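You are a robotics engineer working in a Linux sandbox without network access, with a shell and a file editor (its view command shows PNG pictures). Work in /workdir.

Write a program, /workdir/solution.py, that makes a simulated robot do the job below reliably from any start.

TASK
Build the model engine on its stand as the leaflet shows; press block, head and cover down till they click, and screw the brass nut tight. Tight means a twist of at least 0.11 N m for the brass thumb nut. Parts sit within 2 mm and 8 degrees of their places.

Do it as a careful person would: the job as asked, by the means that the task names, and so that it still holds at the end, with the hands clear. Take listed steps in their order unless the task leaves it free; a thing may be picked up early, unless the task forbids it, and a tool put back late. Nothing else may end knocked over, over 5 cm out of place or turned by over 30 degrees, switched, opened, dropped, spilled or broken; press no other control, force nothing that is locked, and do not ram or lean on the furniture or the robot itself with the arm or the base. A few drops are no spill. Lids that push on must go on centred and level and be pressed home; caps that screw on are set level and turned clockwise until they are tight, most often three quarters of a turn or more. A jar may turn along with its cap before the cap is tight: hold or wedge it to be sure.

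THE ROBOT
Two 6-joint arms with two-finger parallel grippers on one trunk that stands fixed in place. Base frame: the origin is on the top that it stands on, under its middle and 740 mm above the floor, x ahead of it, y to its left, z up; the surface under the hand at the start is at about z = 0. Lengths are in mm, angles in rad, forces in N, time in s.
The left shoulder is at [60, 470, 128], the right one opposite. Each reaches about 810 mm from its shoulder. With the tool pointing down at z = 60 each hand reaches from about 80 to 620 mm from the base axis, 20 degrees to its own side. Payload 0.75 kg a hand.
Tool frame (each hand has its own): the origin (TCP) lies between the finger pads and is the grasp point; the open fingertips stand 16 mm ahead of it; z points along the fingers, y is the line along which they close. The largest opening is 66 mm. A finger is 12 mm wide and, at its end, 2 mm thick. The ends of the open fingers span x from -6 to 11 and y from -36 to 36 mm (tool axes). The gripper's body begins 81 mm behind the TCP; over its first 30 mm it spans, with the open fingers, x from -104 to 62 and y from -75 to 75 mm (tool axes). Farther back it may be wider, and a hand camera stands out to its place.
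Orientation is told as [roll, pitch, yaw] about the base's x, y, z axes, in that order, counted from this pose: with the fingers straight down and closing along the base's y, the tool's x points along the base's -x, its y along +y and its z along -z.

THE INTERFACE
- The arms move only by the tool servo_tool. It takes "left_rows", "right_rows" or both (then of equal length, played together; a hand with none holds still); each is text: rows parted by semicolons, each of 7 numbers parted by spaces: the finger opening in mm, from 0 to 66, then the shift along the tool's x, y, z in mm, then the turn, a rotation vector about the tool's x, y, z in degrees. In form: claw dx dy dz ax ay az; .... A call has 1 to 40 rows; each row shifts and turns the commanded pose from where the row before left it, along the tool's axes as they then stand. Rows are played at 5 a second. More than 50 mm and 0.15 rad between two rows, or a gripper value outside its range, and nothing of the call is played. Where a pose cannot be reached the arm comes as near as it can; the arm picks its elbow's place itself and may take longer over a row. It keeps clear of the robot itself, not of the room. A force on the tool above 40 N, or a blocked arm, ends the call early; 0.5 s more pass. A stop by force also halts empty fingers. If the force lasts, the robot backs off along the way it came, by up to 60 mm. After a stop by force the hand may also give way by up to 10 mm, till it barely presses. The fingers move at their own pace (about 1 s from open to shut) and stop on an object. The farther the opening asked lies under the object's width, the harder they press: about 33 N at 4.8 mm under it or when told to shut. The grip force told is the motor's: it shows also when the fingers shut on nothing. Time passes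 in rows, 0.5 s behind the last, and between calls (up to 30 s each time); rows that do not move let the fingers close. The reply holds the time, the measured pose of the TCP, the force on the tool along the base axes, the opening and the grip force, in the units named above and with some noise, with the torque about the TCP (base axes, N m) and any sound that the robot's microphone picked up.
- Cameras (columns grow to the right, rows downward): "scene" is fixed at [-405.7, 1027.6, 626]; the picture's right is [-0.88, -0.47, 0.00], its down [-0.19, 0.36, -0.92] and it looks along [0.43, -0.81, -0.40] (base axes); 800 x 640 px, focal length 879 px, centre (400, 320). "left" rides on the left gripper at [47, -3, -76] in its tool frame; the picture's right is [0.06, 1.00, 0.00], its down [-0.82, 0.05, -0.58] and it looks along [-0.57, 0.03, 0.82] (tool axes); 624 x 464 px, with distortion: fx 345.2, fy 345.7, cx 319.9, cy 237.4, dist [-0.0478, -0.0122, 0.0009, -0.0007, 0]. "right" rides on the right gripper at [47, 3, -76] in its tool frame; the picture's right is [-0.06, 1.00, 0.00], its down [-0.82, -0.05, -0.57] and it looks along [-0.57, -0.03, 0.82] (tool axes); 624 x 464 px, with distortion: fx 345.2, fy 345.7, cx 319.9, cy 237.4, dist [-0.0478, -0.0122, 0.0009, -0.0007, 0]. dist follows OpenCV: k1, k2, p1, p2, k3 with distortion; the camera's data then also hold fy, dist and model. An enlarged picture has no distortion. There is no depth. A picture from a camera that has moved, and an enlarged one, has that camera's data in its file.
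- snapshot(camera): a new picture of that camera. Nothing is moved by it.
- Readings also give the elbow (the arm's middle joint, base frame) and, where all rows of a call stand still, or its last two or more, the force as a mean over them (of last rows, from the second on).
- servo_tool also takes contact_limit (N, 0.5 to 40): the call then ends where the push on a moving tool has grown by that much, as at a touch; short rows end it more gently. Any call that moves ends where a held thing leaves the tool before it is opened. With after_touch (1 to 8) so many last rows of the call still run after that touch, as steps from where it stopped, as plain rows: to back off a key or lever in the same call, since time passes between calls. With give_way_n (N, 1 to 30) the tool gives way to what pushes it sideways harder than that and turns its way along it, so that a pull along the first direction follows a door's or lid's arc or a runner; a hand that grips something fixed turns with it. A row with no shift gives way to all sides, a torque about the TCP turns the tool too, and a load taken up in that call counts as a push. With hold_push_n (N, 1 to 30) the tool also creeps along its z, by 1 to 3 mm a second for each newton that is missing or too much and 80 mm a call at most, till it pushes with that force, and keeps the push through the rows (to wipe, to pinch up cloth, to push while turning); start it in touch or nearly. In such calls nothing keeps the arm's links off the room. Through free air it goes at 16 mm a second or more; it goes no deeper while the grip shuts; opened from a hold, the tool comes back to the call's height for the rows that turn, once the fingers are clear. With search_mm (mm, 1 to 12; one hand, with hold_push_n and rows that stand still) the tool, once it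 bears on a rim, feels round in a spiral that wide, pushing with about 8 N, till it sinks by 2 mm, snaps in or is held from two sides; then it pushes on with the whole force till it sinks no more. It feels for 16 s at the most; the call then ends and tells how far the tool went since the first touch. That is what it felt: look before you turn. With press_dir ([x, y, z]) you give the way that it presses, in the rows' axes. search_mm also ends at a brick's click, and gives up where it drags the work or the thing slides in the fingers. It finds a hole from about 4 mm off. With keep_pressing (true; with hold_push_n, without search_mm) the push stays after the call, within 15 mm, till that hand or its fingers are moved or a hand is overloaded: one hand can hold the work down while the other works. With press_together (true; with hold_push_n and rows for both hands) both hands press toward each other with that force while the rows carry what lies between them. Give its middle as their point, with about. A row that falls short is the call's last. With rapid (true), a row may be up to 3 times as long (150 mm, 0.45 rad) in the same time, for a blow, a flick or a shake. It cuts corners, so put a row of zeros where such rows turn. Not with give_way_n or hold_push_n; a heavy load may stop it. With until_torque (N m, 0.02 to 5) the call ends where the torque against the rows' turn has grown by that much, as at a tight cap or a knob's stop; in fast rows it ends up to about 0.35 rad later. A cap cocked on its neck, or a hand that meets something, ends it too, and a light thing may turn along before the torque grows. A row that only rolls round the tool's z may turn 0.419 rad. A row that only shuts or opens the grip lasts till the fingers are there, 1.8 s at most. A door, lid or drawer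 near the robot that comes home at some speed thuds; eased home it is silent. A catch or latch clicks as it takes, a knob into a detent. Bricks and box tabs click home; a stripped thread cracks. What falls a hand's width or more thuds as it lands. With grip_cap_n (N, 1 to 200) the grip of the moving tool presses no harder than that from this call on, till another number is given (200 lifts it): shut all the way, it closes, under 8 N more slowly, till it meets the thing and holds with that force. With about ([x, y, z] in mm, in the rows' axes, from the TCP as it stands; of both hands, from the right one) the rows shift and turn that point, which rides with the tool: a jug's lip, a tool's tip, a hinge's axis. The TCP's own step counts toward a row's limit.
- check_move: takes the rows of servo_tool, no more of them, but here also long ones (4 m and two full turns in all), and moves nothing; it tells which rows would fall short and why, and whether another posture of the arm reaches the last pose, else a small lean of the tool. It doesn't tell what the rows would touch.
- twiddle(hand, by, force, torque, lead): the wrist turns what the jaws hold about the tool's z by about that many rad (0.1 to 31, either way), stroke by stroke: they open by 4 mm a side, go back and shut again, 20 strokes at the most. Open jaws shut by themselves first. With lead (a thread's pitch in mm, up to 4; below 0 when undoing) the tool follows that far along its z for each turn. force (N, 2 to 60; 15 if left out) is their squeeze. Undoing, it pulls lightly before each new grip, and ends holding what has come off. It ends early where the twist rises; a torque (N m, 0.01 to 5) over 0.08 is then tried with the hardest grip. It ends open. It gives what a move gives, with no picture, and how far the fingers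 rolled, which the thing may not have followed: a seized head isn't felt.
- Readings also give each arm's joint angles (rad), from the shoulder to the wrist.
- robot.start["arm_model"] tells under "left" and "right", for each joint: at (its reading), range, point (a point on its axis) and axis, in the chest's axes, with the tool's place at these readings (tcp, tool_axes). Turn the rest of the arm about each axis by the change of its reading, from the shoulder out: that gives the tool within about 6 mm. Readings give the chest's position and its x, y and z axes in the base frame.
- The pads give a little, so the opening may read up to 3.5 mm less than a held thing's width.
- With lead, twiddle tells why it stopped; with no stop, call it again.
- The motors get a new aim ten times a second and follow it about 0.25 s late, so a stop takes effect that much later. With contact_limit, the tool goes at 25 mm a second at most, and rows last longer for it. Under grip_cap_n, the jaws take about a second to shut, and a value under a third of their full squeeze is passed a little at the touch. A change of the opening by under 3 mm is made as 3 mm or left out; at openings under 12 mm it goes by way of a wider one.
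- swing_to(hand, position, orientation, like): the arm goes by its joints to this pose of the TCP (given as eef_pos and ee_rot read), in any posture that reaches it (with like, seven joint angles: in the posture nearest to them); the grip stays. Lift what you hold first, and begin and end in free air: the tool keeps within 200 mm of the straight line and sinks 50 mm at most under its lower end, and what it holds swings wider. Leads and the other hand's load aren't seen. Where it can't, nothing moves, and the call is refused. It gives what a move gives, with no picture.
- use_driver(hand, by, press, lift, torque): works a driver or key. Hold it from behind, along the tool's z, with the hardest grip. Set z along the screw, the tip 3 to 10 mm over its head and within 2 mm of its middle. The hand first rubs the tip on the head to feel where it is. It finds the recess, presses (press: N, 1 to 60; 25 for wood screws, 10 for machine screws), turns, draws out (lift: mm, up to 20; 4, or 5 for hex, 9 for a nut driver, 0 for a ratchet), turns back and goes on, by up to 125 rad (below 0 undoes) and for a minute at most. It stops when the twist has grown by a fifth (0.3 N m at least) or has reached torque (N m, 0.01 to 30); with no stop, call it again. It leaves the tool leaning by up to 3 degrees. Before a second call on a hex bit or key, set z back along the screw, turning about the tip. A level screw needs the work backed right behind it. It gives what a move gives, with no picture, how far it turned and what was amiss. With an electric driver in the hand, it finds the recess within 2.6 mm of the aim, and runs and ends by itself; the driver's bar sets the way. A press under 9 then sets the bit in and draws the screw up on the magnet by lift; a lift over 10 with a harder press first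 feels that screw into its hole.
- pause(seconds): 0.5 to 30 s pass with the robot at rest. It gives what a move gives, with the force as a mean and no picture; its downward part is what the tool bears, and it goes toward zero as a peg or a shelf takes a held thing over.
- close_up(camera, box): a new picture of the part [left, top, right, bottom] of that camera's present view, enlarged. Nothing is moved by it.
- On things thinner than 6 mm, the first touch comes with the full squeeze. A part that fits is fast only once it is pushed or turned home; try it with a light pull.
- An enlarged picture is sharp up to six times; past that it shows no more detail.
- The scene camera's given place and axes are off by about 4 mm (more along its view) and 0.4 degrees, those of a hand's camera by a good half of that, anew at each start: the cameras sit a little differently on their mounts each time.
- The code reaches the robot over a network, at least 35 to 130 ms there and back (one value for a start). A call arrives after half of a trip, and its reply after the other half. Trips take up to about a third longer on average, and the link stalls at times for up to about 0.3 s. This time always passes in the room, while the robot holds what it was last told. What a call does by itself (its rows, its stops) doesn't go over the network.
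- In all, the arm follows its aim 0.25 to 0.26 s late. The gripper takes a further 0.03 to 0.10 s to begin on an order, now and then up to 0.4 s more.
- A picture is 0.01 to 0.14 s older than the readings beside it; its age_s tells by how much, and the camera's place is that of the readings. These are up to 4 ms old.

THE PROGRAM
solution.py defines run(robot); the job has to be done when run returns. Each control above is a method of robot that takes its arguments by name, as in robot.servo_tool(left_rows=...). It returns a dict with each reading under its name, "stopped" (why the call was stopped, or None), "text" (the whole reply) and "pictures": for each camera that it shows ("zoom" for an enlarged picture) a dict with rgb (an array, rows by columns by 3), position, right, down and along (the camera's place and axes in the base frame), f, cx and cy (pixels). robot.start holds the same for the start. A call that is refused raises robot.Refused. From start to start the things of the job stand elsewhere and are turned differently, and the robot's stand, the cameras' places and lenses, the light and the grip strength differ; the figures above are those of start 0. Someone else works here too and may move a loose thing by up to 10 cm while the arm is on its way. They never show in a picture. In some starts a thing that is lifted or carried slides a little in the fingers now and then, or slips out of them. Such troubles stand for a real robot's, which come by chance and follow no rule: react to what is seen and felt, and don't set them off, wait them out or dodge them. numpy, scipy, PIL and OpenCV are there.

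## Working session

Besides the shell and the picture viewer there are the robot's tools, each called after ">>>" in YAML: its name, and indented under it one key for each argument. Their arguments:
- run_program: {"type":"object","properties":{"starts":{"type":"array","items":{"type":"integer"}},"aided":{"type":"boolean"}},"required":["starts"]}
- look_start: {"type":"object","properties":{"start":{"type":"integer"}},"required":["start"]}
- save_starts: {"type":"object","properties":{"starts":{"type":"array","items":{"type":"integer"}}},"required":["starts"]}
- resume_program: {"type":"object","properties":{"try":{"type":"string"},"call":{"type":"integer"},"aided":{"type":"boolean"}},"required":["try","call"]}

Start 0 reads:
t: 0.0
left_eef_pos: [318.0, 153.5, 230.2]
left_ee_rot: [0.012, 0.011, -0.005]
left_ft_force: [0.4, -0.5, 0.9]
left_torque: [-0.02, 0.01, 0.01]
left_width: 65.9
left_grip_force: 0.1
left_joint angles: [0.887, 0.178, 0.0, 1.335, 0.002, 1.644, 0.881]
left_elbow: [131.1, 383.2, 412.9]
right_eef_pos: [309.4, -169.2, 230.9]
right_ee_rot: [-0.01, 0.009, 0.007]
right_ft_force: [-0.8, -0.2, 0.0]
right_torque: [0.04, -0.05, -0.01]
right_width: 65.9
right_grip_force: 0.0
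right_joint angles: [0.878, 0.115, 0.0, 1.419, 0.002, 1.621, 0.871]
right_elbow: [120.0, -397.9, 419.0]
chest position: [-0.2, 0.0, 127.8]
chest axes: [[1.0, 0.0, 0.0], [0.0, 1.0, 0.0], [0.0, 0.0, 1.0]]
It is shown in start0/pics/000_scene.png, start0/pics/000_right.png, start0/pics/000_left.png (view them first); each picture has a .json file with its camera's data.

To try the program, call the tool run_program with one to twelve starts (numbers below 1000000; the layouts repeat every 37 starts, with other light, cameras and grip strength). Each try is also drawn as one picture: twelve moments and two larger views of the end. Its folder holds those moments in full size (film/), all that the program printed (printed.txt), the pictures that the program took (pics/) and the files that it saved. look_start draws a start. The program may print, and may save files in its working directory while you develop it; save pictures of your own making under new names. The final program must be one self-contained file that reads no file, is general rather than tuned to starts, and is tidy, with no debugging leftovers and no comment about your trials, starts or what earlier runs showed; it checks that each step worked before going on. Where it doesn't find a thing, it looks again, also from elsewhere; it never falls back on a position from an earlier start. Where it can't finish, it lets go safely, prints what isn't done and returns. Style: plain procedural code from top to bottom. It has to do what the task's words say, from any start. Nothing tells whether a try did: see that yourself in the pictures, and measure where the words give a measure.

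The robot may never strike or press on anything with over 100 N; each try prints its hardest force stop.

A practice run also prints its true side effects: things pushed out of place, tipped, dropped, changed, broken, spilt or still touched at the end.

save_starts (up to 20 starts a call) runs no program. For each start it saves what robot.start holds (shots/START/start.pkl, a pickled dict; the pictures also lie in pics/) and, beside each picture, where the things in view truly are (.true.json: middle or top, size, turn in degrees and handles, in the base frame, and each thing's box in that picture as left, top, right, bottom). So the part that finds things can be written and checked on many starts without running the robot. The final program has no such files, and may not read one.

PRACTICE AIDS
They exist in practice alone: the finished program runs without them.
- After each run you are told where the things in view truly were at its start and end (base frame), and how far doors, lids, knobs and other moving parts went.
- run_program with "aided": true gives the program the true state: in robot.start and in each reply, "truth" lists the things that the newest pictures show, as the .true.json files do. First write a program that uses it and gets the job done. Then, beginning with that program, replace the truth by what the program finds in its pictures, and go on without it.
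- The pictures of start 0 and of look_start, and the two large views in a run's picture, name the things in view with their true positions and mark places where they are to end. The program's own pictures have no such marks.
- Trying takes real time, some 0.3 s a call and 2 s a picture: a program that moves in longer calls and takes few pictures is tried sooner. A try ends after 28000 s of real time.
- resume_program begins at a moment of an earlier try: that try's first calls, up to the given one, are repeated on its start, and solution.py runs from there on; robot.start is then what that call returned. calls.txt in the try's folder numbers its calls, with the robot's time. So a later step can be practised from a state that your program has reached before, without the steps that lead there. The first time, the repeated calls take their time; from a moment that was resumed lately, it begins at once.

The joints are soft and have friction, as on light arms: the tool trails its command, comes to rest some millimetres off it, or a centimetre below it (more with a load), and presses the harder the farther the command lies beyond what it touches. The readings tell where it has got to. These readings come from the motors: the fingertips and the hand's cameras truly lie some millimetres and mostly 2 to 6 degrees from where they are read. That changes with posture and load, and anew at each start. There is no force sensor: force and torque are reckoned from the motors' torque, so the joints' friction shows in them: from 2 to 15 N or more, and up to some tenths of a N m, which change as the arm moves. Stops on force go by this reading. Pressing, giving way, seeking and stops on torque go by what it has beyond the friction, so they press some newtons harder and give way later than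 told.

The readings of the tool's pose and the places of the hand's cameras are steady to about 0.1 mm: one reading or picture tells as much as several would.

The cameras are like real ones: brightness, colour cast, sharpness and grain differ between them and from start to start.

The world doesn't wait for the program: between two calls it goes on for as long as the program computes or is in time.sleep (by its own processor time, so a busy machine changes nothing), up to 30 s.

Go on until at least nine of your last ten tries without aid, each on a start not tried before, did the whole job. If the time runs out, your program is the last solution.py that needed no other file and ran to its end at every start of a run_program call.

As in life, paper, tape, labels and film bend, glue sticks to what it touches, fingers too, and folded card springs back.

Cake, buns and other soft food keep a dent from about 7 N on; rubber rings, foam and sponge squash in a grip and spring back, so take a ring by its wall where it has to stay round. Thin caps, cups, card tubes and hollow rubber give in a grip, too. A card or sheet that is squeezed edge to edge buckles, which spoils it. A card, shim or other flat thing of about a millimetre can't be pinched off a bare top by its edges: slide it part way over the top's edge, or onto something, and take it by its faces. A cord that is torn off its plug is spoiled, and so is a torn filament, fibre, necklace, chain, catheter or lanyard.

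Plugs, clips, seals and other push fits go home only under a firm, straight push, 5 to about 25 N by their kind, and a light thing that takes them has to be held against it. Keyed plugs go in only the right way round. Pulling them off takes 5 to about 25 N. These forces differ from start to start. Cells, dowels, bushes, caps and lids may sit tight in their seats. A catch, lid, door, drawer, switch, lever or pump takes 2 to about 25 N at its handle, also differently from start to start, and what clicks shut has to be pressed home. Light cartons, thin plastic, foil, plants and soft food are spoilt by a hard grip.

```bash
cd /workdir; ls -laR . | head -50; cat start0/pics/*.json; nproc; free -g; python3 -c "import cv2, scipy, numpy; print(cv2.__version__, scipy.__version__, numpy.__version__)"
```

```text
.:
total 16
drwxr-xr-x  4 agent agent 4096 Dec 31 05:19 .
drwxr-xr-x 22 root  root  4096 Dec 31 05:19 ..
drwxr-xr-x  2 agent agent 4096 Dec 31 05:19 pics
drwxr-xr-x  3 agent agent 4096 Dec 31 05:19 start0

./pics:
total 8
drwxr-xr-x 2 agent agent 4096 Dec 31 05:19 .
drwxr-xr-x 4 agent agent 4096 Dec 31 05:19 ..

./start0:
total 12
drwxr-xr-x 3 agent agent 4096 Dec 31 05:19 .
drwxr-xr-x 4 agent agent 4096 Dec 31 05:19 ..
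drwxr-xr-x 2 agent agent 4096 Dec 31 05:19 pics

./start0/pics:
total 1392
drwxr-xr-x 2 agent agent   4096 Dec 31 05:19 .
drwxr-xr-x 3 agent agent   4096 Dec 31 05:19 ..
-rw-r--r-- 1 agent agent    275 Jan  1  1970 000_left.json
-rw-r--r-- 1 agent agent 314293 Jan  1  1970 000_left.png
-rw-r--r-- 1 agent agent    274 Jan  1  1970 000_right.json
-rw-r--r-- 1 agent agent 463575 Jan  1  1970 000_right.png
-rw-r--r-- 1 agent agent    196 Jan  1  1970 000_scene.json
-rw-r--r-- 1 agent agent 621690 Jan  1  1970 000_scene.png
{"position": [271.4, 151.0, 306.5], "right": [-0.0557, 0.9984, 0.0108], "down": [0.8226, 0.0397, 0.5672], "along": [0.5659, 0.0406, -0.8235], "f": 345.2, "cx": 319.9, "cy": 237.4, "fy": 345.7, "dist": [-0.0478, -0.0122, 0.0009, -0.0007, 0], "model": "radial", "age_s": 0.034}{"position": [262.3, -166.8, 307.3], "right": [0.053, 0.9985, -0.011], "down": [0.8222, -0.0373, 0.568], "along": [0.5668, -0.0392, -0.8229], "f": 345.2, "cx": 319.9, "cy": 237.4, "fy": 345.7, "dist": [-0.0478, -0.0122, 0.0009, -0.0007, 0], "model": "radial", "age_s": 0.03}{"position": [-405.7, 1027.6, 626.0], "right": [-0.883, -0.4694, 0.0], "down": [-0.1892, 0.356, -0.9151], "along": [0.4296, -0.8081, -0.4031], "f": 879.2, "cx": 400.0, "cy": 320.0, "age_s": 0.047}2
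               total        used        free      shared  buff/cache   available
Mem:               3           0           3           0           0           3
Swap:              0           0           0
4.12.0 1.16.1 2.3.5
```

View /workdir/start0/pics/000_scene.png

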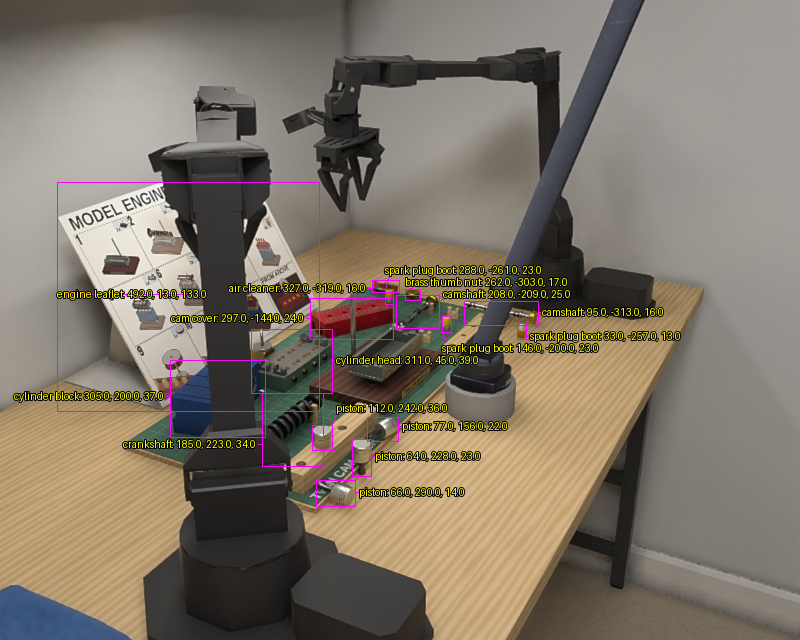

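View /workdir/start0/pics/000_right.png

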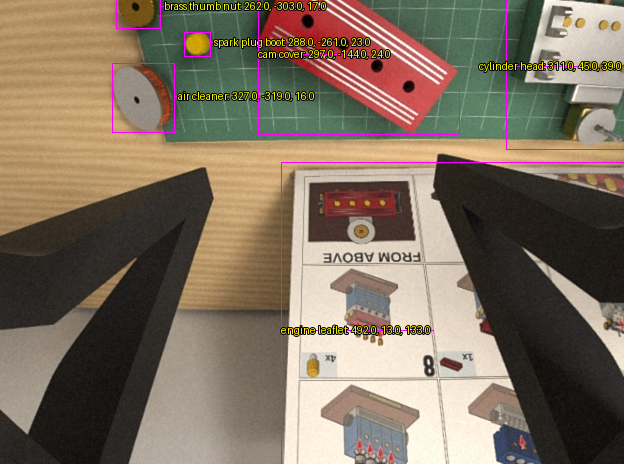

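View /workdir/start0/pics/000_left.png

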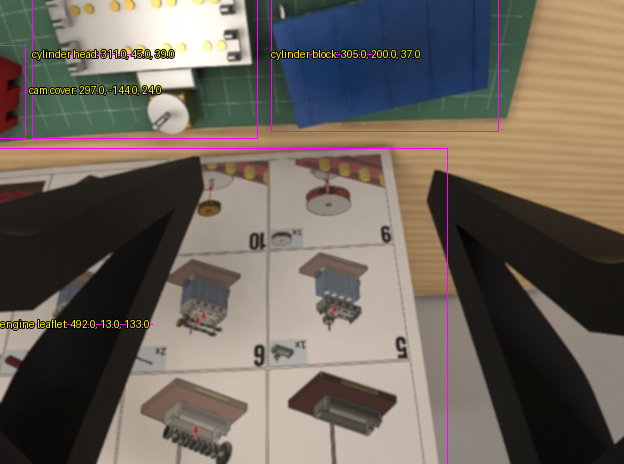

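>>> save_starts:
  starts: [0,1,2,3,4,5,6,7,8,9,10,11,12,13,14,15,16,17,18,19]

```text
shots/0: start.pkl, pics/000_scene.true.json, pics/000_right.true.json, pics/000_left.true.json
shots/1: start.pkl, pics/000_scene.true.json, pics/000_right.true.json, pics/000_left.true.json
shots/2: start.pkl, pics/000_scene.true.json, pics/000_right.true.json, pics/000_left.true.json
shots/3: start.pkl, pics/000_scene.true.json, pics/000_right.true.json, pics/000_left.true.json
shots/4: start.pkl, pics/000_scene.true.json, pics/000_right.true.json, pics/000_left.true.json
shots/5: start.pkl, pics/000_scene.true.json, pics/000_right.true.json, pics/000_left.true.json
shots/6: start.pkl, pics/000_scene.true.json, pics/000_right.true.json, pics/000_left.true.json
shots/7: start.pkl, pics/000_scene.true.json, pics/000_right.true.json, pics/000_left.true.json
shots/8: start.pkl, pics/000_scene.true.json, pics/000_right.true.json, pics/000_left.true.json
shots/9: start.pkl, pics/000_scene.true.json, pics/000_right.true.json, pics/000_left.true.json
shots/10: start.pkl, pics/000_scene.true.json, pics/000_right.true.json, pics/000_left.true.json
shots/11: start.pkl, pics/000_scene.true.json, pics/000_right.true.json, pics/000_left.true.json
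shots/12: start.pkl, pics/000_scene.true.json, pics/000_right.true.json, pics/000_left.true.json
shots/13: start.pkl, pics/000_scene.true.json, pics/000_right.true.json, pics/000_left.true.json
shots/14: start.pkl, pics/000_scene.true.json, pics/000_right.true.json, pics/000_left.true.json
shots/15: start.pkl, pics/000_scene.true.json, pics/000_right.true.json, pics/000_left.true.json
shots/16: start.pkl, pics/000_scene.true.json, pics/000_right.true.json, pics/000_left.true.json
shots/17: start.pkl, pics/000_scene.true.json, pics/000_right.true.json, pics/000_left.true.json
shots/18: start.pkl, pics/000_scene.true.json, pics/000_right.true.json, pics/000_left.true.json
shots/19: start.pkl, pics/000_scene.true.json, pics/000_right.true.json, pics/000_left.true.json
```

>>> look_start:
  start: 1

```text
t: 0.0
left_eef_pos: [277.7, 78.0, 277.0]
left_ee_rot: [0.014, 0.007, -0.003]
left_ft_force: [0.2, -0.1, -0.2]
left_torque: [-0.02, 0.0, 0.0]
left_width: 65.9
left_grip_force: 0.0
left_joint angles: [1.065, 0.377, 0.0, 0.883, 0.0, 1.897, 1.059]
left_elbow: [140.0, 324.8, 384.9]
right_eef_pos: [308.8, -169.9, 230.2]
right_ee_rot: [-0.012, 0.01, 0.005]
right_ft_force: [-0.3, -1.1, 0.2]
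right_torque: [0.04, -0.02, 0.04]
right_width: 65.9
right_grip_force: 0.0
right_joint angles: [0.878, 0.113, 0.0, 1.422, 0.002, 1.623, 0.873]
right_elbow: [120.0, -398.1, 419.0]
chest position: [-0.0, -0.0, 128.1]
chest axes: [[1.0, 0.0004, 0.0], [-0.0004, 1.0, 0.0], [0.0, 0.0, 1.0]]
head pan, tilt: [0.051, 1.098]
pictures: runs/002_start1/pics/000_scene.png, runs/002_start1/pics/000_right.png, runs/002_start1/pics/000_left.png
```

```bash
cd /workdir; ls shots/0 shots/0/pics; cat shots/0/pics/000_scene.true.json; echo; python3 -c "
import pickle
s=pickle.load(open('shots/0/start.pkl','rb'))
for k,v in s.items():
    if k=='pictures':
        for c,p in v.items(): print(c,{kk:(vv.shape if kk=='rgb' else vv) for kk,vv in p.items()})
    else: print(k,v)
"
```

```text
shots/0:
pics
start.pkl

shots/0/pics:
000_left.json
000_left.png
000_left.true.json
000_right.json
000_right.png
000_right.true.json
000_scene.json
000_scene.png
000_scene.true.json
{"time_s": 0.0, "things": [{"name": "crankshaft", "centre": [185.0, 223.0, 34.0], "size": [152.0, 44.0, 44.0], "yaw": -90.0, "tilt": 0, "foot_top_z": [12.0, 56.0], "box": [262, 393, 323, 466]}, {"name": "piston", "centre": [66.0, 290.0, 14.0], "size": [23.0, 23.0, 46.0], "yaw": 102.0, "tilt": 96, "foot_top_z": [-4.0, 32.0], "box": [316, 480, 355, 506]}, {"name": "piston", "centre": [112.0, 242.0, 36.0], "size": [23.0, 23.0, 46.0], "yaw": -90.0, "tilt": 0, "foot_top_z": [13.0, 59.0], "box": [312, 425, 332, 450]}, {"name": "piston", "centre": [64.0, 228.0, 23.0], "size": [23.0, 23.0, 46.0], "yaw": -28.0, "tilt": 0, "foot_top_z": [0.0, 46.0], "box": [352, 439, 371, 476]}, {"name": "piston", "centre": [77.0, 156.0, 22.0], "size": [23.0, 23.0, 46.0], "yaw": -12.0, "tilt": 90, "foot_top_z": [10.0, 34.0], "box": [367, 417, 398, 441]},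 {"name": "camshaft", "centre": [95.0, -313.0, 16.0], "size": [135.0, 22.0, 22.0], "yaw": 180.0, "tilt": 0, "foot_top_z": [4.0, 27.0], "box": [464, 301, 538, 325]}, {"name": "camshaft", "centre": [208.0, -209.0, 25.0], "size": [135.0, 22.0, 22.0], "yaw": -90.0, "tilt": 0, "foot_top_z": [14.0, 36.0], "box": [396, 295, 439, 328]}, {"name": "spark plug boot", "centre": [288.0, -261.0, 23.0], "size": [14.0, 14.0, 26.0], "yaw": 173.0, "tilt": 0, "foot_top_z": [10.0, 36.0], "box": [385, 289, 393, 304]}, {"name": "spark plug boot", "centre": [146.0, -200.0, 23.0], "size": [14.0, 14.0, 26.0], "yaw": 9.0, "tilt": 0, "foot_top_z": [10.0, 36.0], "box": [442, 316, 451, 332]}, {"name": "spark plug boot", "centre": [33.0, -257.0, 13.0], "size": [14.0, 14.0, 26.0], "yaw": -115.0, "tilt": 180, "foot_top_z": [0.0, 26.0], "box": [517, 323, 526, 339]}, {"name": "air cleaner", "centre": [327.0, -319.0, 16.0], "size": [50.0, 48.0, 14.0], "yaw": -63.0, "tilt": 23, "foot_top_z": [-3.0, 35.0], "box": [372, 280, 399, 292]}, {"name": "cylinder block", "centre": [305.0, 200.0, 37.0], "size": [132.0, 54.0, 75.0], "yaw": -79.0, "tilt": 90, "foot_top_z": [10.0, 64.0], "box": [170, 360, 265, 437]}, {"name": "cylinder head", "centre": [311.0, 45.0, 39.0], "size": [132.0, 99.0, 58.0], "yaw": -90.0, "tilt": 0, "foot_top_z": [10.0, 68.0], "box": [251, 329, 332, 393]}, {"name": "cam cover", "centre": [297.0, -144.0, 24.0], "size": [132.0, 54.0, 28.0], "yaw": 60.0, "tilt": 0, "foot_top_z": [10.0, 38.0], "box": [310, 298, 393, 339]}, {"name": "brass thumb nut", "centre": [262.0, -303.0, 17.0], "size": [26.0, 26.0, 13.0], "yaw": 119.0, "tilt": 0, "foot_top_z": [10.0, 23.0], "box": [405, 289, 420, 300]}, {"name": "engine leaflet", "centre": [492.0, 13.0, 133.0], "size": [420.0, 193.0, 265.0], "yaw": -89.0, "tilt":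 0, "foot_top_z": [0.0, 265.0], "box": [57, 182, 319, 411]}]}
stopped None
text t: 0.0
left_eef_pos: [318.0, 153.5, 230.2]
left_ee_rot: [0.012, 0.011, -0.005]
left_ft_force: [0.4, -0.5, 0.9]
left_torque: [-0.02, 0.01, 0.01]
left_width: 65.9
left_grip_force: 0.1
left_joint angles: [0.887, 0.178, 0.0, 1.335, 0.002, 1.644, 0.881]
left_elbow: [131.1, 383.2, 412.9]
right_eef_pos: [309.4, -169.2, 230.9]
right_ee_rot: [-0.01, 0.009, 0.007]
right_ft_force: [-0.8, -0.2, 0.0]
right_torque: [0.04, -0.05, -0.01]
right_width: 65.9
right_grip_force: 0.0
right_joint angles: [0.878, 0.115, 0.0, 1.419, 0.002, 1.621, 0.871]
right_elbow: [120.0, -397.9, 419.0]
chest position: [-0.2, 0.0, 127.8]
chest axes: [[1.0, 0.0, 0.0], [0.0, 1.0, 0.0], [0.0, 0.0, 1.0]]
t 0.0
left_eef_pos [318.0, 153.5, 230.2]
left_ee_rot [0.012, 0.011, -0.005]
left_ft_force [0.4, -0.5, 0.9]
left_torque [-0.02, 0.01, 0.01]
left_width 65.9
left_grip_force 0.1
left_joint angles [0.887, 0.178, 0.0, 1.335, 0.002, 1.644, 0.881]
left_elbow [131.1, 383.2, 412.9]
right_eef_pos [309.4, -169.2, 230.9]
right_ee_rot [-0.01, 0.009, 0.007]
right_ft_force [-0.8, -0.2, 0.0]
right_torque [0.04, -0.05, -0.01]
right_width 65.9
right_grip_force 0.0
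right_joint angles [0.878, 0.115, 0.0, 1.419, 0.002, 1.621, 0.871]
right_elbow [120.0, -397.9, 419.0]
chest position [-0.2, 0.0, 127.8]
chest axes [[1.0, 0.0, 0.0], [0.0, 1.0, 0.0], [0.0, 0.0, 1.0]]
scene {'position': array([-405.7, 1027.6,  626. ]), 'right': array([-0.883 , -0.4694,  0.    ]), 'down': array([-0.1892,  0.356 , -0.9151]), 'along': array([ 0.4296, -0.8081, -0.4031]), 'f': 879.2, 'cx': 400.0, 'cy': 320.0, 'age_s': 0.047, 'rgb': (640, 800, 3)}
right {'position': array([ 262.3, -166.8,  307.3]), 'right': array([ 0.053 ,  0.9985, -0.011 ]), 'down': array([ 0.8222, -0.0373,  0.568 ]), 'along': array([ 0.5668, -0.0392, -0.8229]), 'f': 345.2, 'cx': 319.9, 'cy': 237.4, 'fy': 345.7, 'dist': array([-0.0478, -0.0122,  0.0009, -0.0007,  0.    ]), 'model': 'radial', 'age_s': 0.03, 'rgb': (464, 624, 3)}
left {'position': array([271.4, 151. , 306.5]), 'right': array([-0.0557,  0.9984,  0.0108]), 'down': array([0.8226, 0.0397, 0.5672]), 'along': array([ 0.5659,  0.0406, -0.8235]), 'f': 345.2, 'cx': 319.9, 'cy': 237.4, 'fy': 345.7, 'dist': array([-0.0478, -0.0122,  0.0009, -0.0007,  0.    ]), 'model': 'radial', 'age_s': 0.034, 'rgb': (464, 624, 3)}
arm_model {'left': {'at': [0.88698, 0.17802, 0.00017, 1.33588, 0.00087, 1.6434, 0.88157], 'range': [[-3.05433, 3.05433], [-1.81514, 1.22173], [0.0, 0.0], [0.03491, 3.10669], [-3.05433, 3.05433], [-1.8326, 2.19911], [-3.05433, 3.05433]], 'point': [[60.0, 470.0, -48.0], [60.0, 470.0, 0.0], [60.0, 470.0, 0.0], [130.6, 383.4, 284.8], [256.7, 228.6, 296.1], [319.8, 151.2, 301.8], [318.7, 152.4, 197.1]], 'axis': [[0.0, 0.0, -1.0], [0.7752, 0.6318, 0.0], [0.0, 0.0, 0.0], [0.7752, 0.6318, 0.0], [-0.6307, 0.7739, -0.0569], [0.7752, 0.6317, -0.0009], [0.0106, -0.0116, 0.9999]], 'slides': [False, False, False, False, False, False, False],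 'tcp': [317.8, 153.5, 102.1], 'tool_axes': [[-0.9999, 0.0047, 0.0099], [0.0048, 0.9999, 0.0115], [-0.0098, 0.0116, -0.9999]]}, 'right': {'at': [0.87825, 0.11502, 0.0, 1.41843, 0.00122, 1.62159, 0.87109], 'range': [[-3.05433, 3.05433], [-1.81514, 1.22173], [0.0, 0.0], [0.03491, 3.10669], [-3.05433, 3.05433], [-1.8326, 2.19911], [-3.05433, 3.05433]], 'point': [[60.0, -470.0, -48.0], [60.0, -470.0, 0.0], [60.0, -470.0, 0.0], [119.8, -398.0, 291.2], [247.4, -244.1, 298.7], [311.2, -167.2, 302.4], [310.2, -168.3, 197.6]], 'axis': [[0.0, 0.0, 1.0], [-0.7696, 0.6385, 0.0], [0.0, 0.0, 0.0], [-0.7696, 0.6385, 0.0], [0.6381, 0.7691, 0.0372], [-0.7697, 0.6385, 0.0012], [-0.0096, -0.0097, -0.9999]], 'slides': [False, False, False, False, False, False, False], 'tcp': [309.3, -169.2, 102.7], 'tool_axes': [[-0.9999, -0.0064, 0.0088], [-0.0065, 0.9999, -0.0096], [-0.0088, -0.0097, -0.9999]]}}
```

View /workdir/runs/002_start1/pics/000_scene.png

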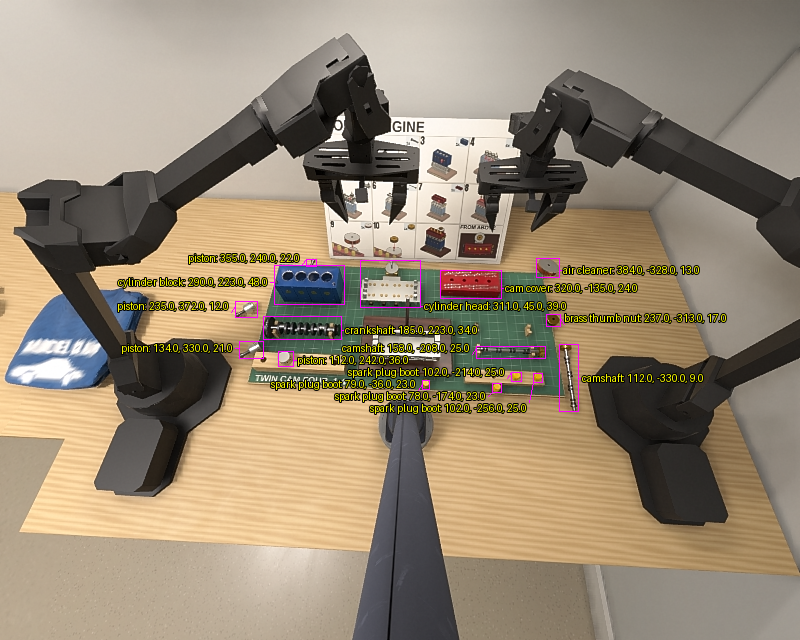

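>>> save_starts:
  starts: [20,21,22,23,24,25,26,27,28,29,30,31,32,33,34,35,36,37,38,39]

```text
shots/20: start.pkl, pics/000_scene.true.json, pics/000_right.true.json, pics/000_left.true.json
shots/21: start.pkl, pics/000_scene.true.json, pics/000_right.true.json, pics/000_left.true.json
shots/22: start.pkl, pics/000_scene.true.json, pics/000_right.true.json, pics/000_left.true.json
shots/23: start.pkl, pics/000_scene.true.json, pics/000_right.true.json, pics/000_left.true.json
shots/24: start.pkl, pics/000_scene.true.json, pics/000_right.true.json, pics/000_left.true.json
shots/25: start.pkl, pics/000_scene.true.json, pics/000_right.true.json, pics/000_left.true.json
shots/26: start.pkl, pics/000_scene.true.json, pics/000_right.true.json, pics/000_left.true.json
shots/27: start.pkl, pics/000_scene.true.json, pics/000_right.true.json, pics/000_left.true.json
shots/28: start.pkl, pics/000_scene.true.json, pics/000_right.true.json, pics/000_left.true.json
shots/29: start.pkl, pics/000_scene.true.json, pics/000_right.true.json, pics/000_left.true.json
shots/30: start.pkl, pics/000_scene.true.json, pics/000_right.true.json, pics/000_left.true.json
shots/31: start.pkl, pics/000_scene.true.json, pics/000_right.true.json, pics/000_left.true.json
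shots/32: start.pkl, pics/000_scene.true.json, pics/000_right.true.json, pics/000_left.true.json
shots/33: start.pkl, pics/000_scene.true.json, pics/000_right.true.json, pics/000_left.true.json
shots/34: start.pkl, pics/000_scene.true.json, pics/000_right.true.json, pics/000_left.true.json
shots/35: start.pkl, pics/000_scene.true.json, pics/000_right.true.json, pics/000_left.true.json
shots/36: start.pkl, pics/000_scene.true.json, pics/000_right.true.json, pics/000_left.true.json
shots/37: start.pkl, pics/000_scene.true.json, pics/000_right.true.json, pics/000_left.true.json
shots/38: start.pkl, pics/000_scene.true.json, pics/000_right.true.json, pics/000_left.true.json
shots/39: start.pkl, pics/000_scene.true.json, pics/000_right.true.json, pics/000_left.true.json
```

```bash
cd /workdir; cat > survey.py <<'E'
import pickle,json,numpy as np,glob
for i in range(40):
    s=pickle.load(open(f'shots/{i}/start.pkl','rb'))
    p=s['pictures']['scene']
    print(i,list(s['pictures']),p['position'],p['along'],p['f'],p['rgb'].shape,p.get('dist'), s['pictures']['left']['rgb'].shape,s['pictures']['left']['f'],s['pictures']['right']['f'],s['left_eef_pos'],s['right_eef_pos'],s['chest position'])
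E
python3 survey.py
```

```text
0 ['scene', 'right', 'left'] [-405.7 1027.6  626. ] [ 0.4296 -0.8081 -0.4031] 879.2 (640, 800, 3) None (464, 624, 3) 345.2 345.2 [318.0, 153.5, 230.2] [309.4, -169.2, 230.9] [-0.2, 0.0, 127.8]
1 ['scene', 'right', 'left'] [-96.2   3.2 647.2] [ 0.4555  0.0232 -0.8899] 321.5 (640, 800, 3) None (464, 624, 3) 345.2 345.2 [277.7, 78.0, 277.0] [308.8, -169.9, 230.2] [-0.0, -0.0, 128.1]
2 ['scene', 'right', 'left'] [-434.2  649.5  505.1] [ 0.5729 -0.7141 -0.4023] 849.2 (640, 800, 3) None (464, 624, 3) 345.2 345.2 [331.3, 121.0, 268.1] [316.3, -155.9, 230.3] [-0.1, -0.1, 127.8]
3 ['scene', 'right', 'left'] [-416.9  598.1  330.8] [ 0.7084 -0.681  -0.1853] 879.2 (640, 800, 3) None (464, 624, 3) 345.2 345.2 [279.5, 69.3, 268.3] [295.4, -193.4, 259.9] [-0.2, -0.1, 128.1]
4 ['scene', 'right', 'left'] [-400.6  728.8  563.3] [ 0.4892 -0.7428 -0.4571] 879.2 (640, 800, 3) None (464, 624, 3) 345.2 345.2 [322.6, 140.7, 229.8] [360.8, -209.3, 230.4] [-0.1, 0.1, 128.1]
5 ['scene', 'right', 'left'] [-624.5  872.5  556.6] [ 0.6141 -0.7142 -0.3359] 879.2 (640, 800, 3) None (464, 624, 3) 345.2 345.2 [318.8, 150.5, 279.8] [338.4, -100.2, 229.3] [0.0, 0.0, 127.9]
6 ['scene', 'right', 'left'] [ -88.6 -149.2  996.8] [ 0.3281  0.1439 -0.9336] 597.9 (640, 800, 3) None (464, 624, 3) 345.2 345.2 [318.6, 151.7, 229.7] [320.0, -147.1, 229.9] [-0.0, -0.0, 127.9]
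7 ['scene', 'right', 'left'] [  -5.  -276.9 1031.8] [ 0.222   0.2694 -0.9371] 746.7 (640, 800, 3) None (464, 624, 3) 345.2 345.2 [319.3, 149.4, 229.9] [266.0, -110.4, 286.8] [0.1, -0.1, 128.1]
8 ['scene', 'right', 'left'] [-240.4  638.5  405. ] [ 0.6121 -0.7249 -0.3161] 872.8 (640, 800, 3) None (464, 624, 3) 345.2 345.2 [345.2, 70.7, 229.3] [301.1, -183.7, 265.2] [0.1, -0.0, 128.0]
9 ['scene', 'right', 'left'] [-301.3  704.   492.3] [ 0.4665 -0.7888 -0.4001] 879.2 (640, 800, 3) None (464, 624, 3) 345.2 345.2 [330.9, 121.8, 229.5] [321.9, -145.2, 281.9] [-0.0, -0.2, 128.1]
10 ['scene', 'right', 'left'] [-415.1  596.5  524.9] [ 0.6601 -0.6305 -0.4084] 879.2 (640, 800, 3) None (464, 624, 3) 345.2 345.2 [312.6, 163.3, 273.4] [323.8, -138.2, 269.7] [0.1, 0.1, 128.1]
11 ['scene', 'right', 'left'] [ 24.9 807.2 327.7] [ 0.2681 -0.9371 -0.2235] 848.3 (640, 800, 3) None (464, 624, 3) 345.2 345.2 [332.8, 116.1, 229.2] [317.4, -153.6, 230.5] [-0.2, 0.0, 128.0]
12 ['scene', 'right', 'left'] [-176.2  709.5  403.2] [ 0.4833 -0.8155 -0.3184] 855.4 (640, 800, 3) None (464, 624, 3) 345.2 345.2 [335.7, 107.7, 229.2] [323.9, -138.4, 229.3] [0.2, -0.1, 128.0]
13 ['scene', 'right', 'left'] [-759.5  791.9  585. ] [ 0.6853 -0.6456 -0.3371] 879.2 (640, 800, 3) None (464, 624, 3) 345.2 345.2 [325.4, 135.6, 229.8] [324.9, -136.8, 229.4] [-0.1, 0.0, 128.0]
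14 ['scene', 'right', 'left'] [  92.7 -233.  1010.6] [ 0.1678  0.2662 -0.9492] 626.7 (640, 800, 3) None (464, 624, 3) 345.2 345.2 [336.5, 103.7, 229.3] [326.9, -133.3, 255.2] [-0.1, -0.0, 128.1]
15 ['scene', 'right', 'left'] [-478.2  586.5  475.3] [ 0.6475 -0.6608 -0.3796] 808.5 (640, 800, 3) None (464, 624, 3) 345.2 345.2 [331.9, 118.7, 251.0] [320.0, -147.3, 229.8] [0.0, -0.0, 128.1]
16 ['scene', 'right', 'left'] [-368.   559.4  421.9] [ 0.6672 -0.6636 -0.3385] 713.1 (640, 800, 3) None (464, 624, 3) 345.2 345.2 [339.3, 94.3, 229.5] [361.7, -208.6, 230.7] [-0.1, 0.2, 128.0]
17 ['scene', 'right', 'left'] [-234.8  788.   542.8] [ 0.4399 -0.7862 -0.434 ] 879.2 (640, 800, 3) None (464, 624, 3) 345.2 345.2 [346.3, 63.3, 228.5] [323.2, -264.7, 262.0] [-0.0, 0.0, 128.1]
18 ['scene', 'right', 'left'] [ 50.  829.5 414.9] [ 0.1824 -0.9049 -0.3846] 828.2 (640, 800, 3) None (464, 624, 3) 345.2 345.2 [305.9, 177.3, 296.6] [333.0, -114.0, 229.4] [0.1, 0.1, 128.0]
19 ['scene', 'right', 'left'] [-524.3  885.2  592.8] [ 0.5913 -0.7276 -0.3479] 879.2 (640, 800, 3) None (464, 624, 3) 345.2 345.2 [328.7, 127.5, 229.3] [313.8, -160.9, 261.2] [-0.1, -0.0, 128.1]
20 ['scene', 'right', 'left'] [ 73.  855.6 481.6] [ 0.1311 -0.8899 -0.4369] 833.8 (640, 800, 3) None (464, 624, 3) 345.2 345.2 [312.9, 163.3, 230.0] [335.4, -109.7, 254.0] [0.2, 0.1, 128.0]
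21 ['scene', 'right', 'left'] [  22.7   47.8 1134.1] [ 0.1435 -0.0671 -0.9874] 707.7 (640, 800, 3) None (464, 624, 3) 345.2 345.2 [330.0, 125.0, 229.9] [323.5, -141.4, 278.7] [-0.0, -0.1, 127.8]
22 ['scene', 'right', 'left'] [  -1.5   26.3 1053.1] [ 0.2195 -0.018  -0.9754] 754.7 (640, 800, 3) None (464, 624, 3) 345.2 345.2 [335.1, 108.8, 229.8] [316.6, -154.9, 230.4] [0.0, -0.0, 128.1]
23 ['scene', 'right', 'left'] [-376.   559.4  548.8] [ 0.6274 -0.6217 -0.4689] 827.8 (640, 800, 3) None (464, 624, 3) 345.2 345.2 [315.1, 160.3, 285.0] [329.2, -126.9, 229.8] [-0.1, 0.1, 128.1]
24 ['scene', 'right', 'left'] [-146.   242.5 1018.7] [ 0.3266 -0.1951 -0.9248] 824.6 (640, 800, 3) None (464, 624, 3) 345.2 345.2 [326.4, 133.5, 229.9] [310.9, -166.8, 229.9] [-0.2, 0.0, 127.9]
25 ['scene', 'right', 'left'] [ 10.7 133.9 999. ] [ 0.1713 -0.1264 -0.9771] 603.0 (640, 800, 3) None (464, 624, 3) 345.2 345.2 [327.0, 131.5, 229.8] [322.4, -143.6, 280.0] [0.0, -0.0, 128.1]
26 ['scene', 'right', 'left'] [-302.6  763.   511.2] [ 0.5521 -0.7513 -0.3615] 879.2 (640, 800, 3) None (464, 624, 3) 345.2 345.2 [324.1, 139.0, 267.2] [327.6, -131.3, 229.9] [-0.1, -0.0, 128.1]
27 ['scene', 'right', 'left'] [-420.2  630.4  383.2] [ 0.6828 -0.6903 -0.2392] 851.4 (640, 800, 3) None (464, 624, 3) 345.2 345.2 [322.3, 141.8, 252.0] [322.2, -143.4, 229.9] [-0.0, 0.2, 128.1]
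28 ['scene', 'right', 'left'] [-296.   642.9  428.8] [ 0.5617 -0.7652 -0.3146] 879.2 (640, 800, 3) None (464, 624, 3) 345.2 345.2 [339.2, 96.5, 229.2] [324.0, -138.9, 230.2] [-0.1, 0.2, 128.2]
29 ['scene', 'right', 'left'] [-451.4  620.1  356.9] [ 0.6495 -0.7233 -0.2346] 747.1 (640, 800, 3) None (464, 624, 3) 345.2 345.2 [321.7, 145.0, 230.0] [334.7, -110.8, 229.3] [-0.1, -0.0, 127.7]
30 ['scene', 'right', 'left'] [-415.2  670.   340.6] [ 0.6017 -0.7705 -0.2105] 793.5 (640, 800, 3) None (464, 624, 3) 345.2 345.2 [330.1, 124.9, 230.0] [334.4, -112.4, 254.4] [-0.1, -0.1, 128.0]
31 ['scene', 'right', 'left'] [-268.4  645.9  555.2] [ 0.4949 -0.7403 -0.4549] 879.2 (640, 800, 3) None (464, 624, 3) 345.2 345.2 [324.5, 139.1, 258.5] [325.5, -137.1, 229.2] [-0.0, -0.1, 128.0]
32 ['scene', 'right', 'left'] [-487.2  555.4  519.9] [ 0.661  -0.6119 -0.4343] 684.1 (640, 800, 3) None (464, 624, 3) 345.2 345.2 [318.8, 150.4, 262.3] [313.9, -160.8, 230.6] [-0.1, 0.0, 128.1]
33 ['scene', 'right', 'left'] [ -45.3   79.2 1350.4] [ 0.1802 -0.0627 -0.9816] 879.2 (640, 800, 3) None (464, 624, 3) 345.2 345.2 [328.3, 128.9, 229.5] [277.6, -79.1, 269.9] [-0.1, 0.1, 128.1]
34 ['scene', 'right', 'left'] [ 124.4 -540.1  911.9] [ 0.2073  0.5183 -0.8297] 756.6 (640, 800, 3) None (464, 624, 3) 345.2 345.2 [277.3, 79.7, 282.8] [314.8, -158.6, 230.0] [-0.2, 0.2, 128.1]
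35 ['scene', 'right', 'left'] [-468.7  586.7  510.7] [ 0.6278 -0.6564 -0.4184] 825.4 (640, 800, 3) None (464, 624, 3) 345.2 345.2 [338.7, 96.2, 229.2] [324.4, -139.3, 230.4] [-0.0, -0.1, 128.0]
36 ['scene', 'right', 'left'] [-348.2  570.4  551. ] [ 0.5984 -0.6566 -0.4592] 785.5 (640, 800, 3) None (464, 624, 3) 345.2 345.2 [274.5, 88.5, 279.8] [312.4, -163.2, 230.1] [0.1, -0.0, 128.1]
37 ['scene', 'right', 'left'] [-442.2  613.2  507. ] [ 0.6072 -0.6726 -0.423 ] 875.3 (640, 800, 3) None (464, 624, 3) 345.2 345.2 [276.5, 82.6, 282.1] [319.8, -147.7, 230.2] [0.1, 0.0, 128.0]
38 ['scene', 'right', 'left'] [-50.2 920.4 434.5] [ 0.2067 -0.9187 -0.3366] 879.2 (640, 800, 3) None (464, 624, 3) 345.2 345.2 [342.1, 84.1, 260.1] [319.6, -147.9, 230.0] [-0.1, 0.1, 128.1]
39 ['scene', 'right', 'left'] [-672.  1389.9  628. ] [ 0.4645 -0.8374 -0.2879] 879.2 (640, 800, 3) None (464, 624, 3) 345.2 345.2 [315.2, 158.4, 229.8] [325.0, -137.4, 229.9] [0.0, 0.1, 128.1]
```

```bash
cd /workdir; cat > survey2.py <<'E'
import pickle,json,numpy as np,glob,collections
D=collections.defaultdict(list)
for i in range(40):
    seen={}
    for f in glob.glob(f'shots/{i}/pics/*.true.json'):
        for t in json.load(open(f))['things']:
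            t=dict(t);t.pop('box',None)
            seen[(t['name'],tuple(t.get('centre',t.get('top',[0]))))]=t
    for k,t in seen.items(): D[k[0]].append((i,t))
for n,l in D.items():
    print('==',n,len(l),set(tuple(t['size']) for i,t in l) if len(l)>10 else '')
    if n in('piston','spark plug boot'): continue
    print('; '.join(f"{i}:{[int(a) for a in t['centre']]} y{int(t.get('yaw',0))} t{t.get('tilt')}".replace(', ',',') for i,t in l))
E
python3 survey2.py
```

```text
== crankshaft 40 {(152.0, 44.0, 44.0)}
0:[185,223,34] y-90 t0; 1:[185,223,34] y-90 t0; 2:[248,232,28] y-96 t4; 3:[313,247,28] y85 t4; 4:[185,223,34] y-90 t0; 5:[235,223,34] y-90 t0; 6:[285,223,34] y-90 t0; 7:[285,223,34] y-90 t0; 8:[285,223,34] y-90 t0; 9:[185,223,34] y-90 t0; 10:[285,223,34] y-90 t0; 11:[335,173,34] y-90 t0; 12:[285,223,34] y-90 t0; 13:[185,223,34] y-90 t0; 14:[285,223,34] y-90 t0; 15:[185,223,34] y-90 t0; 16:[314,151,28] y-87 t4; 17:[285,223,34] y-90 t0; 18:[285,223,34] y-90 t0; 19:[285,223,34] y-90 t0; 20:[285,223,34] y-90 t0; 21:[285,223,34] y-90 t0; 22:[285,223,34] y-90 t0; 23:[285,223,34] y-90 t0; 24:[288,315,27] y168 t4; 25:[285,223,34] y-90 t0; 26:[285,223,34] y-90 t0; 27:[285,223,34] y-90 t0; 28:[285,223,34] y-90 t0; 29:[185,223,34] y-90 t0; 30:[336,304,27] y7 t5; 31:[285,223,34] y-90 t0; 32:[185,223,34] y-90 t0; 33:[285,223,34] y-90 t0; 34:[335,173,34] y-90 t0; 35:[185,223,34] y-90 t0; 36:[285,223,34] y-90 t0; 37:[185,223,34] y-90 t0; 38:[185,223,34] y-90 t0; 39:[248,232,28] y-96 t4
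== piston 156 {(23.0, 23.0, 46.0)}
== camshaft 80 {(135.0, 22.0, 22.0)}
0:[95,-313,16] y180 t0; 0:[208,-209,25] y-90 t0; 1:[158,-208,25] y-90 t0; 1:[112,-330,9] y-2 t60; 2:[158,-208,25] y-90 t0; 2:[268,-333,13] y28 t149; 3:[199,-329,14] y-158 t125; 3:[308,-208,25] y-90 t0; 4:[158,-209,25] y-90 t0; 4:[208,-209,25] y-90 t0; 5:[208,-208,25] y-90 t0; 5:[258,-208,25] y-90 t0; 6:[258,-209,25] y-90 t0; 6:[308,-209,25] y-90 t0; 7:[258,-208,25] y-90 t0; 7:[361,-148,19] y-87 t2; 8:[258,-208,25] y-90 t0; 8:[308,-208,25] y-90 t0; 9:[158,-209,25] y-90 t0; 9:[208,-208,25] y-90 t0; 10:[258,-208,25] y-90 t0; 10:[308,-208,25] y-90 t0; 11:[308,-259,25] y-90 t0; 11:[358,-259,25] y-90 t0; 12:[258,-208,25] y-90 t0; 12:[308,-209,25] y-90 t0; 13:[158,-209,25] y-90 t0; 13:[208,-209,25] y-90 t0; 14:[258,-209,25] y-90 t0; 14:[308,-209,25] y-90 t0; 15:[158,-209,25] y-90 t0; 15:[208,-209,25] y-90 t0; 16:[258,-258,25] y-90 t0; 16:[308,-258,25] y-90 t0; 17:[258,-209,25] y-90 t0; 17:[308,-208,25] y-90 t0; 18:[258,-208,25] y-90 t0; 18:[331,-185,19] y54 t2; 19:[258,-208,25] y-90 t0; 19:[308,-208,25] y-90 t0; 20:[258,-208,25] y-90 t0; 20:[308,-208,25] y-90 t0; 21:[258,-208,25] y-90 t0; 21:[308,-208,25] y-90 t0; 22:[258,-208,25] y-90 t0; 22:[308,-208,25] y-90 t0; 23:[258,-208,25] y-90 t0; 23:[352,-298,16] y-98 t1; 24:[158,-208,25] y-90 t0; 24:[208,-208,25] y-90 t0; 25:[258,-208,25] y-90 t0; 25:[308,-208,25] y-90 t0; 26:[258,-208,25] y-90 t0; 26:[179,-322,13] y17 t7; 27:[258,-209,25] y-90 t0; 27:[308,-209,25] y-90 t0; 28:[258,-208,25] y-90 t0; 28:[308,-208,25] y-90 t0; 29:[158,-208,25] y-90 t0; 29:[208,-208,25] y-90 t0; 30:[158,-208,25] y-90 t0; 30:[208,-208,25] y-90 t0; 31:[258,-208,25] y-90 t0; 31:[308,-208,25] y-90 t0; 32:[158,-208,25] y-90 t0; 32:[208,-208,25] y-90 t0; 33:[258,-209,25] y-90 t0; 33:[308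,-209,25] y-90 t0; 34:[308,-259,25] y-90 t0; 34:[358,-259,25] y-90 t0; 35:[158,-208,25] y-90 t0; 35:[229,-250,19] y-57 t2; 36:[258,-209,25] y-90 t0; 36:[308,-209,25] y-90 t0; 37:[95,-313,16] y180 t0; 37:[208,-209,25] y-90 t0; 38:[158,-208,25] y-90 t0; 38:[112,-330,9] y-2 t60; 39:[158,-208,25] y-90 t0; 39:[268,-333,13] y28 t149
== spark plug boot 148 {(14.0, 14.0, 26.0)}
== air cleaner 40 {(50.0, 48.0, 14.0)}
0:[327,-319,16] y-63 t23; 1:[384,-328,13] y-21 t14; 2:[378,-294,15] y133 t19; 3:[482,-278,14] y-153 t17; 4:[330,-302,17] y-119 t0; 5:[371,-287,17] y35 t0; 6:[366,-262,17] y-17 t0; 7:[442,-297,17] y-66 t0; 8:[454,-250,17] y160 t0; 9:[350,-259,17] y-15 t0; 10:[382,-275,17] y169 t0; 11:[310,-380,13] y-135 t15; 12:[210,-325,14] y-3 t18; 13:[365,-274,17] y-49 t0; 14:[404,-292,17] y93 t0; 15:[384,-257,13] y168 t15; 16:[361,-362,17] y95 t0; 17:[443,-314,17] y-133 t0; 18:[322,-329,13] y172 t15; 19:[365,-320,16] y-178 t22; 20:[408,-283,17] y128 t0; 21:[482,-316,14] y-105 t17; 22:[388,-318,16] y-137 t24; 23:[443,-293,17] y44 t0; 24:[360,-274,17] y-98 t0; 25:[255,-330,13] y-151 t15; 26:[485,-268,13] y-171 t15; 27:[450,-294,17] y70 t0; 28:[396,-252,17] y-84 t0; 29:[220,-329,13] y-82 t16; 30:[354,-265,17] y-118 t0; 31:[479,-325,13] y5 t16; 32:[296,-329,13] y-69 t16; 33:[205,-328,14] y-99 t16; 34:[408,-377,14] y11 t17; 35:[336,-305,17] y135 t0; 36:[420,-326,14] y-174 t17; 37:[327,-319,16] y-63 t23; 38:[384,-328,13] y-21 t14; 39:[377,-294,15] y133 t19
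== cylinder block 40 {(132.0, 54.0, 75.0)}
0:[305,200,37] y-79 t90; 1:[290,223,48] y-90 t0; 2:[340,195,37] y-87 t90; 3:[425,198,37] y88 t90; 4:[299,217,37] y104 t90; 5:[340,223,48] y-90 t0; 6:[390,223,48] y-90 t0; 7:[390,223,48] y-90 t0; 8:[390,223,48] y-90 t0; 9:[303,175,37] y5 t90; 10:[390,223,48] y-90 t0; 11:[440,173,48] y-90 t0; 12:[390,223,48] y-90 t0; 13:[290,223,48] y-90 t0; 14:[394,158,37] y175 t90; 15:[290,223,48] y-90 t0; 16:[390,173,48] y-90 t0; 17:[400,183,37] y-30 t90; 18:[390,223,48] y-90 t0; 19:[390,223,48] y-90 t0; 20:[390,223,48] y-90 t0; 21:[390,223,48] y-90 t0; 22:[390,223,48] y-90 t0; 23:[390,223,48] y-90 t0; 24:[286,198,37] y129 t90; 25:[390,223,48] y-90 t0; 26:[390,223,48] y-90 t0; 27:[390,223,48] y-90 t0; 28:[400,224,37] y-12 t90; 29:[290,223,48] y-90 t0; 30:[299,205,37] y-173 t90; 31:[390,223,48] y-90 t0; 32:[290,223,48] y-90 t0; 33:[390,223,48] y-90 t0; 34:[459,162,37] y145 t90; 35:[290,223,48] y-90 t0; 36:[390,223,48] y-90 t0; 37:[305,200,37] y-79 t90; 38:[290,223,48] y-90 t0; 39:[340,195,37] y-87 t90
== cylinder head 40 {(132.0, 99.0, 58.0)}
0:[311,45,39] y-90 t0; 1:[311,45,39] y-90 t0; 2:[311,45,39] y-90 t0; 3:[411,45,39] y-90 t0; 4:[311,45,39] y-90 t0; 5:[361,45,39] y-90 t0; 6:[411,45,39] y-90 t0; 7:[409,68,39] y95 t0; 8:[411,45,39] y-90 t0; 9:[311,45,39] y-90 t0; 10:[411,45,39] y-90 t0; 11:[461,-5,39] y-90 t0; 12:[411,45,39] y-90 t0; 13:[311,45,39] y-90 t0; 14:[411,45,39] y-90 t0; 15:[311,45,39] y-90 t0; 16:[411,-5,39] y-90 t0; 17:[411,45,39] y-90 t0; 18:[411,45,39] y-90 t0; 19:[411,45,39] y-90 t0; 20:[411,45,39] y-90 t0; 21:[411,45,39] y-90 t0; 22:[411,45,39] y-90 t0; 23:[411,45,39] y-90 t0; 24:[311,45,39] y-90 t0; 25:[411,45,39] y-90 t0; 26:[411,45,39] y-90 t0; 27:[411,45,39] y-90 t0; 28:[411,45,39] y-90 t0; 29:[311,45,39] y-90 t0; 30:[311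,45,39] y-90 t0; 31:[411,45,39] y-90 t0; 32:[311,45,39] y-90 t0; 33:[411,45,39] y-90 t0; 34:[461,-5,39] y-90 t0; 35:[294,44,39] y93 t0; 36:[411,45,39] y-90 t0; 37:[311,45,39] y-90 t0; 38:[311,45,39] y-90 t0; 39:[311,45,39] y-90 t0
== cam cover 40 {(132.0, 54.0, 28.0)}
0:[297,-144,24] y60 t0; 1:[320,-135,24] y-90 t0; 2:[320,-135,24] y-90 t0; 3:[420,-135,24] y-90 t0; 4:[300,-137,24] y-67 t0; 5:[364,-147,24] y-57 t0; 6:[412,-105,24] y-113 t0; 7:[420,-135,24] y-90 t0; 8:[420,-135,24] y-90 t0; 9:[320,-135,24] y-90 t0; 10:[420,-135,24] y-90 t0; 11:[459,-162,24] y-48 t0; 12:[420,-135,24] y-90 t0; 13:[320,-135,24] y-90 t0; 14:[420,-135,24] y-90 t0; 15:[320,-135,24] y-90 t0; 16:[405,-224,24] y-47 t0; 17:[420,-135,24] y-90 t0; 18:[420,-135,24] y-90 t0; 19:[420,-135,24] y-90 t0; 20:[420,-135,24] y-90 t0; 21:[420,-135,24] y-90 t0; 22:[420,-135,24] y-90 t0; 23:[420,-135,24] y-90 t0; 24:[310,-125,24] y-90 t0; 25:[420,-135,24] y-90 t0; 26:[420,-135,24] y-90 t0; 27:[420,-135,24] y-90 t0; 28:[420,-135,24] y-90 t0; 29:[320,-135,24] y-90 t0; 30:[320,-135,24] y-90 t0; 31:[420,-135,24] y-90 t0; 32:[320,-135,24] y-90 t0; 33:[412,-148,24] y125 t0; 34:[470,-185,24] y-90 t0; 35:[320,-135,24] y-90 t0; 36:[420,-135,24] y-90 t0; 37:[297,-144,24] y60 t0; 38:[320,-135,24] y-90 t0; 39:[320,-135,24] y-90 t0
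== brass thumb nut 39 {(26.0, 26.0, 13.0)}
0:[262,-303,17] y119 t0; 1:[237,-313,17] y69 t0; 2:[261,-141,17] y-22 t0; 3:[294,-303,17] y100 t0; 4:[266,-326,8] y-83 t21; 5:[107,-234,13] y-89 t90; 6:[163,-217,12] y7 t55; 7:[354,-309,17] y-37 t0; 8:[155,-240,7] y169 t0; 9:[275,-241,17] y150 t0; 10:[355,-68,17] y9 t0; 11:[555,-272,7] y59 t0; 12:[455,-260,17] y-92 t0; 13:[253,-149,17] y103 t0; 14:[157,-226,7] y-161 t0; 15:[313,-305,17] y165 t0; 16:[155,-178,7] y2 t0; 17:[368,-237,17] y-92 t0; 18:[361,-73,17] y78 t0; 19:[362,-209,17] y126 t0; 20:[364,-110,17] y-92 t0; 21:[435,-240,17] y-107 t0; 22:[180,-323,9] y118 t28; 23:[161,-132,8] y-34 t23; 24:[253,-284,17] y-63 t0; 25:[344,-303,17] y-9 t0; 26:[343,-202,17] y46 t0; 27:[355,-184,17] y117 t0; 28:[398,-322,12] y0 t52; 29:[264,-122,17] y177 t0; 30:[165,-325,9] y4 t27; 31:[353,-131,17] y-39 t0; 33:[157,-176,7] y54 t0; 34:[401,-219,17] y-35 t0; 35:[58,-326,7] y72 t0; 36:[362,-127,17] y55 t0; 37:[262,-303,17] y119 t0; 38:[237,-313,17] y69 t0; 39:[261,-141,17] y-22 t0
== engine leaflet 10 
0:[492,13,133] y-89 t0; 4:[492,-12,133] y-91 t0; 5:[543,-11,133] y-91 t0; 9:[496,-15,133] y-91 t0; 15:[491,17,133] y-89 t0; 30:[490,25,133] y-92 t0; 32:[495,40,133] y-89 t0; 37:[492,13,133] y-89 t0; 38:[491,-7,133] y-90 t0; 39:[485,5,133] y-90 t0
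== engine project board 3 
4:[220,5,20] y-90 t0; 38:[220,5,20] y-90 t0; 39:[220,5,20] y-90 t0
== engine stand 3 
4:[163,5,76] y-90 t0; 16:[263,-45,76] y-90 t0; 39:[163,5,76] y-90 t0
```

```bash
cd /workdir; mkdir -p v; python3 -c "
import pickle,numpy as np,cv2
ims=[]
for i in [7,22,24,33]:
    s=pickle.load(open(f'shots/{i}/start.pkl','rb'))
    ims.append(s['pictures']['scene']['rgb'])
cv2.imwrite('v/a.png',np.vstack([np.hstack(ims[:2]),np.hstack(ims[2:])])[:,:,::-1])
"
```

```text
(no output)
```

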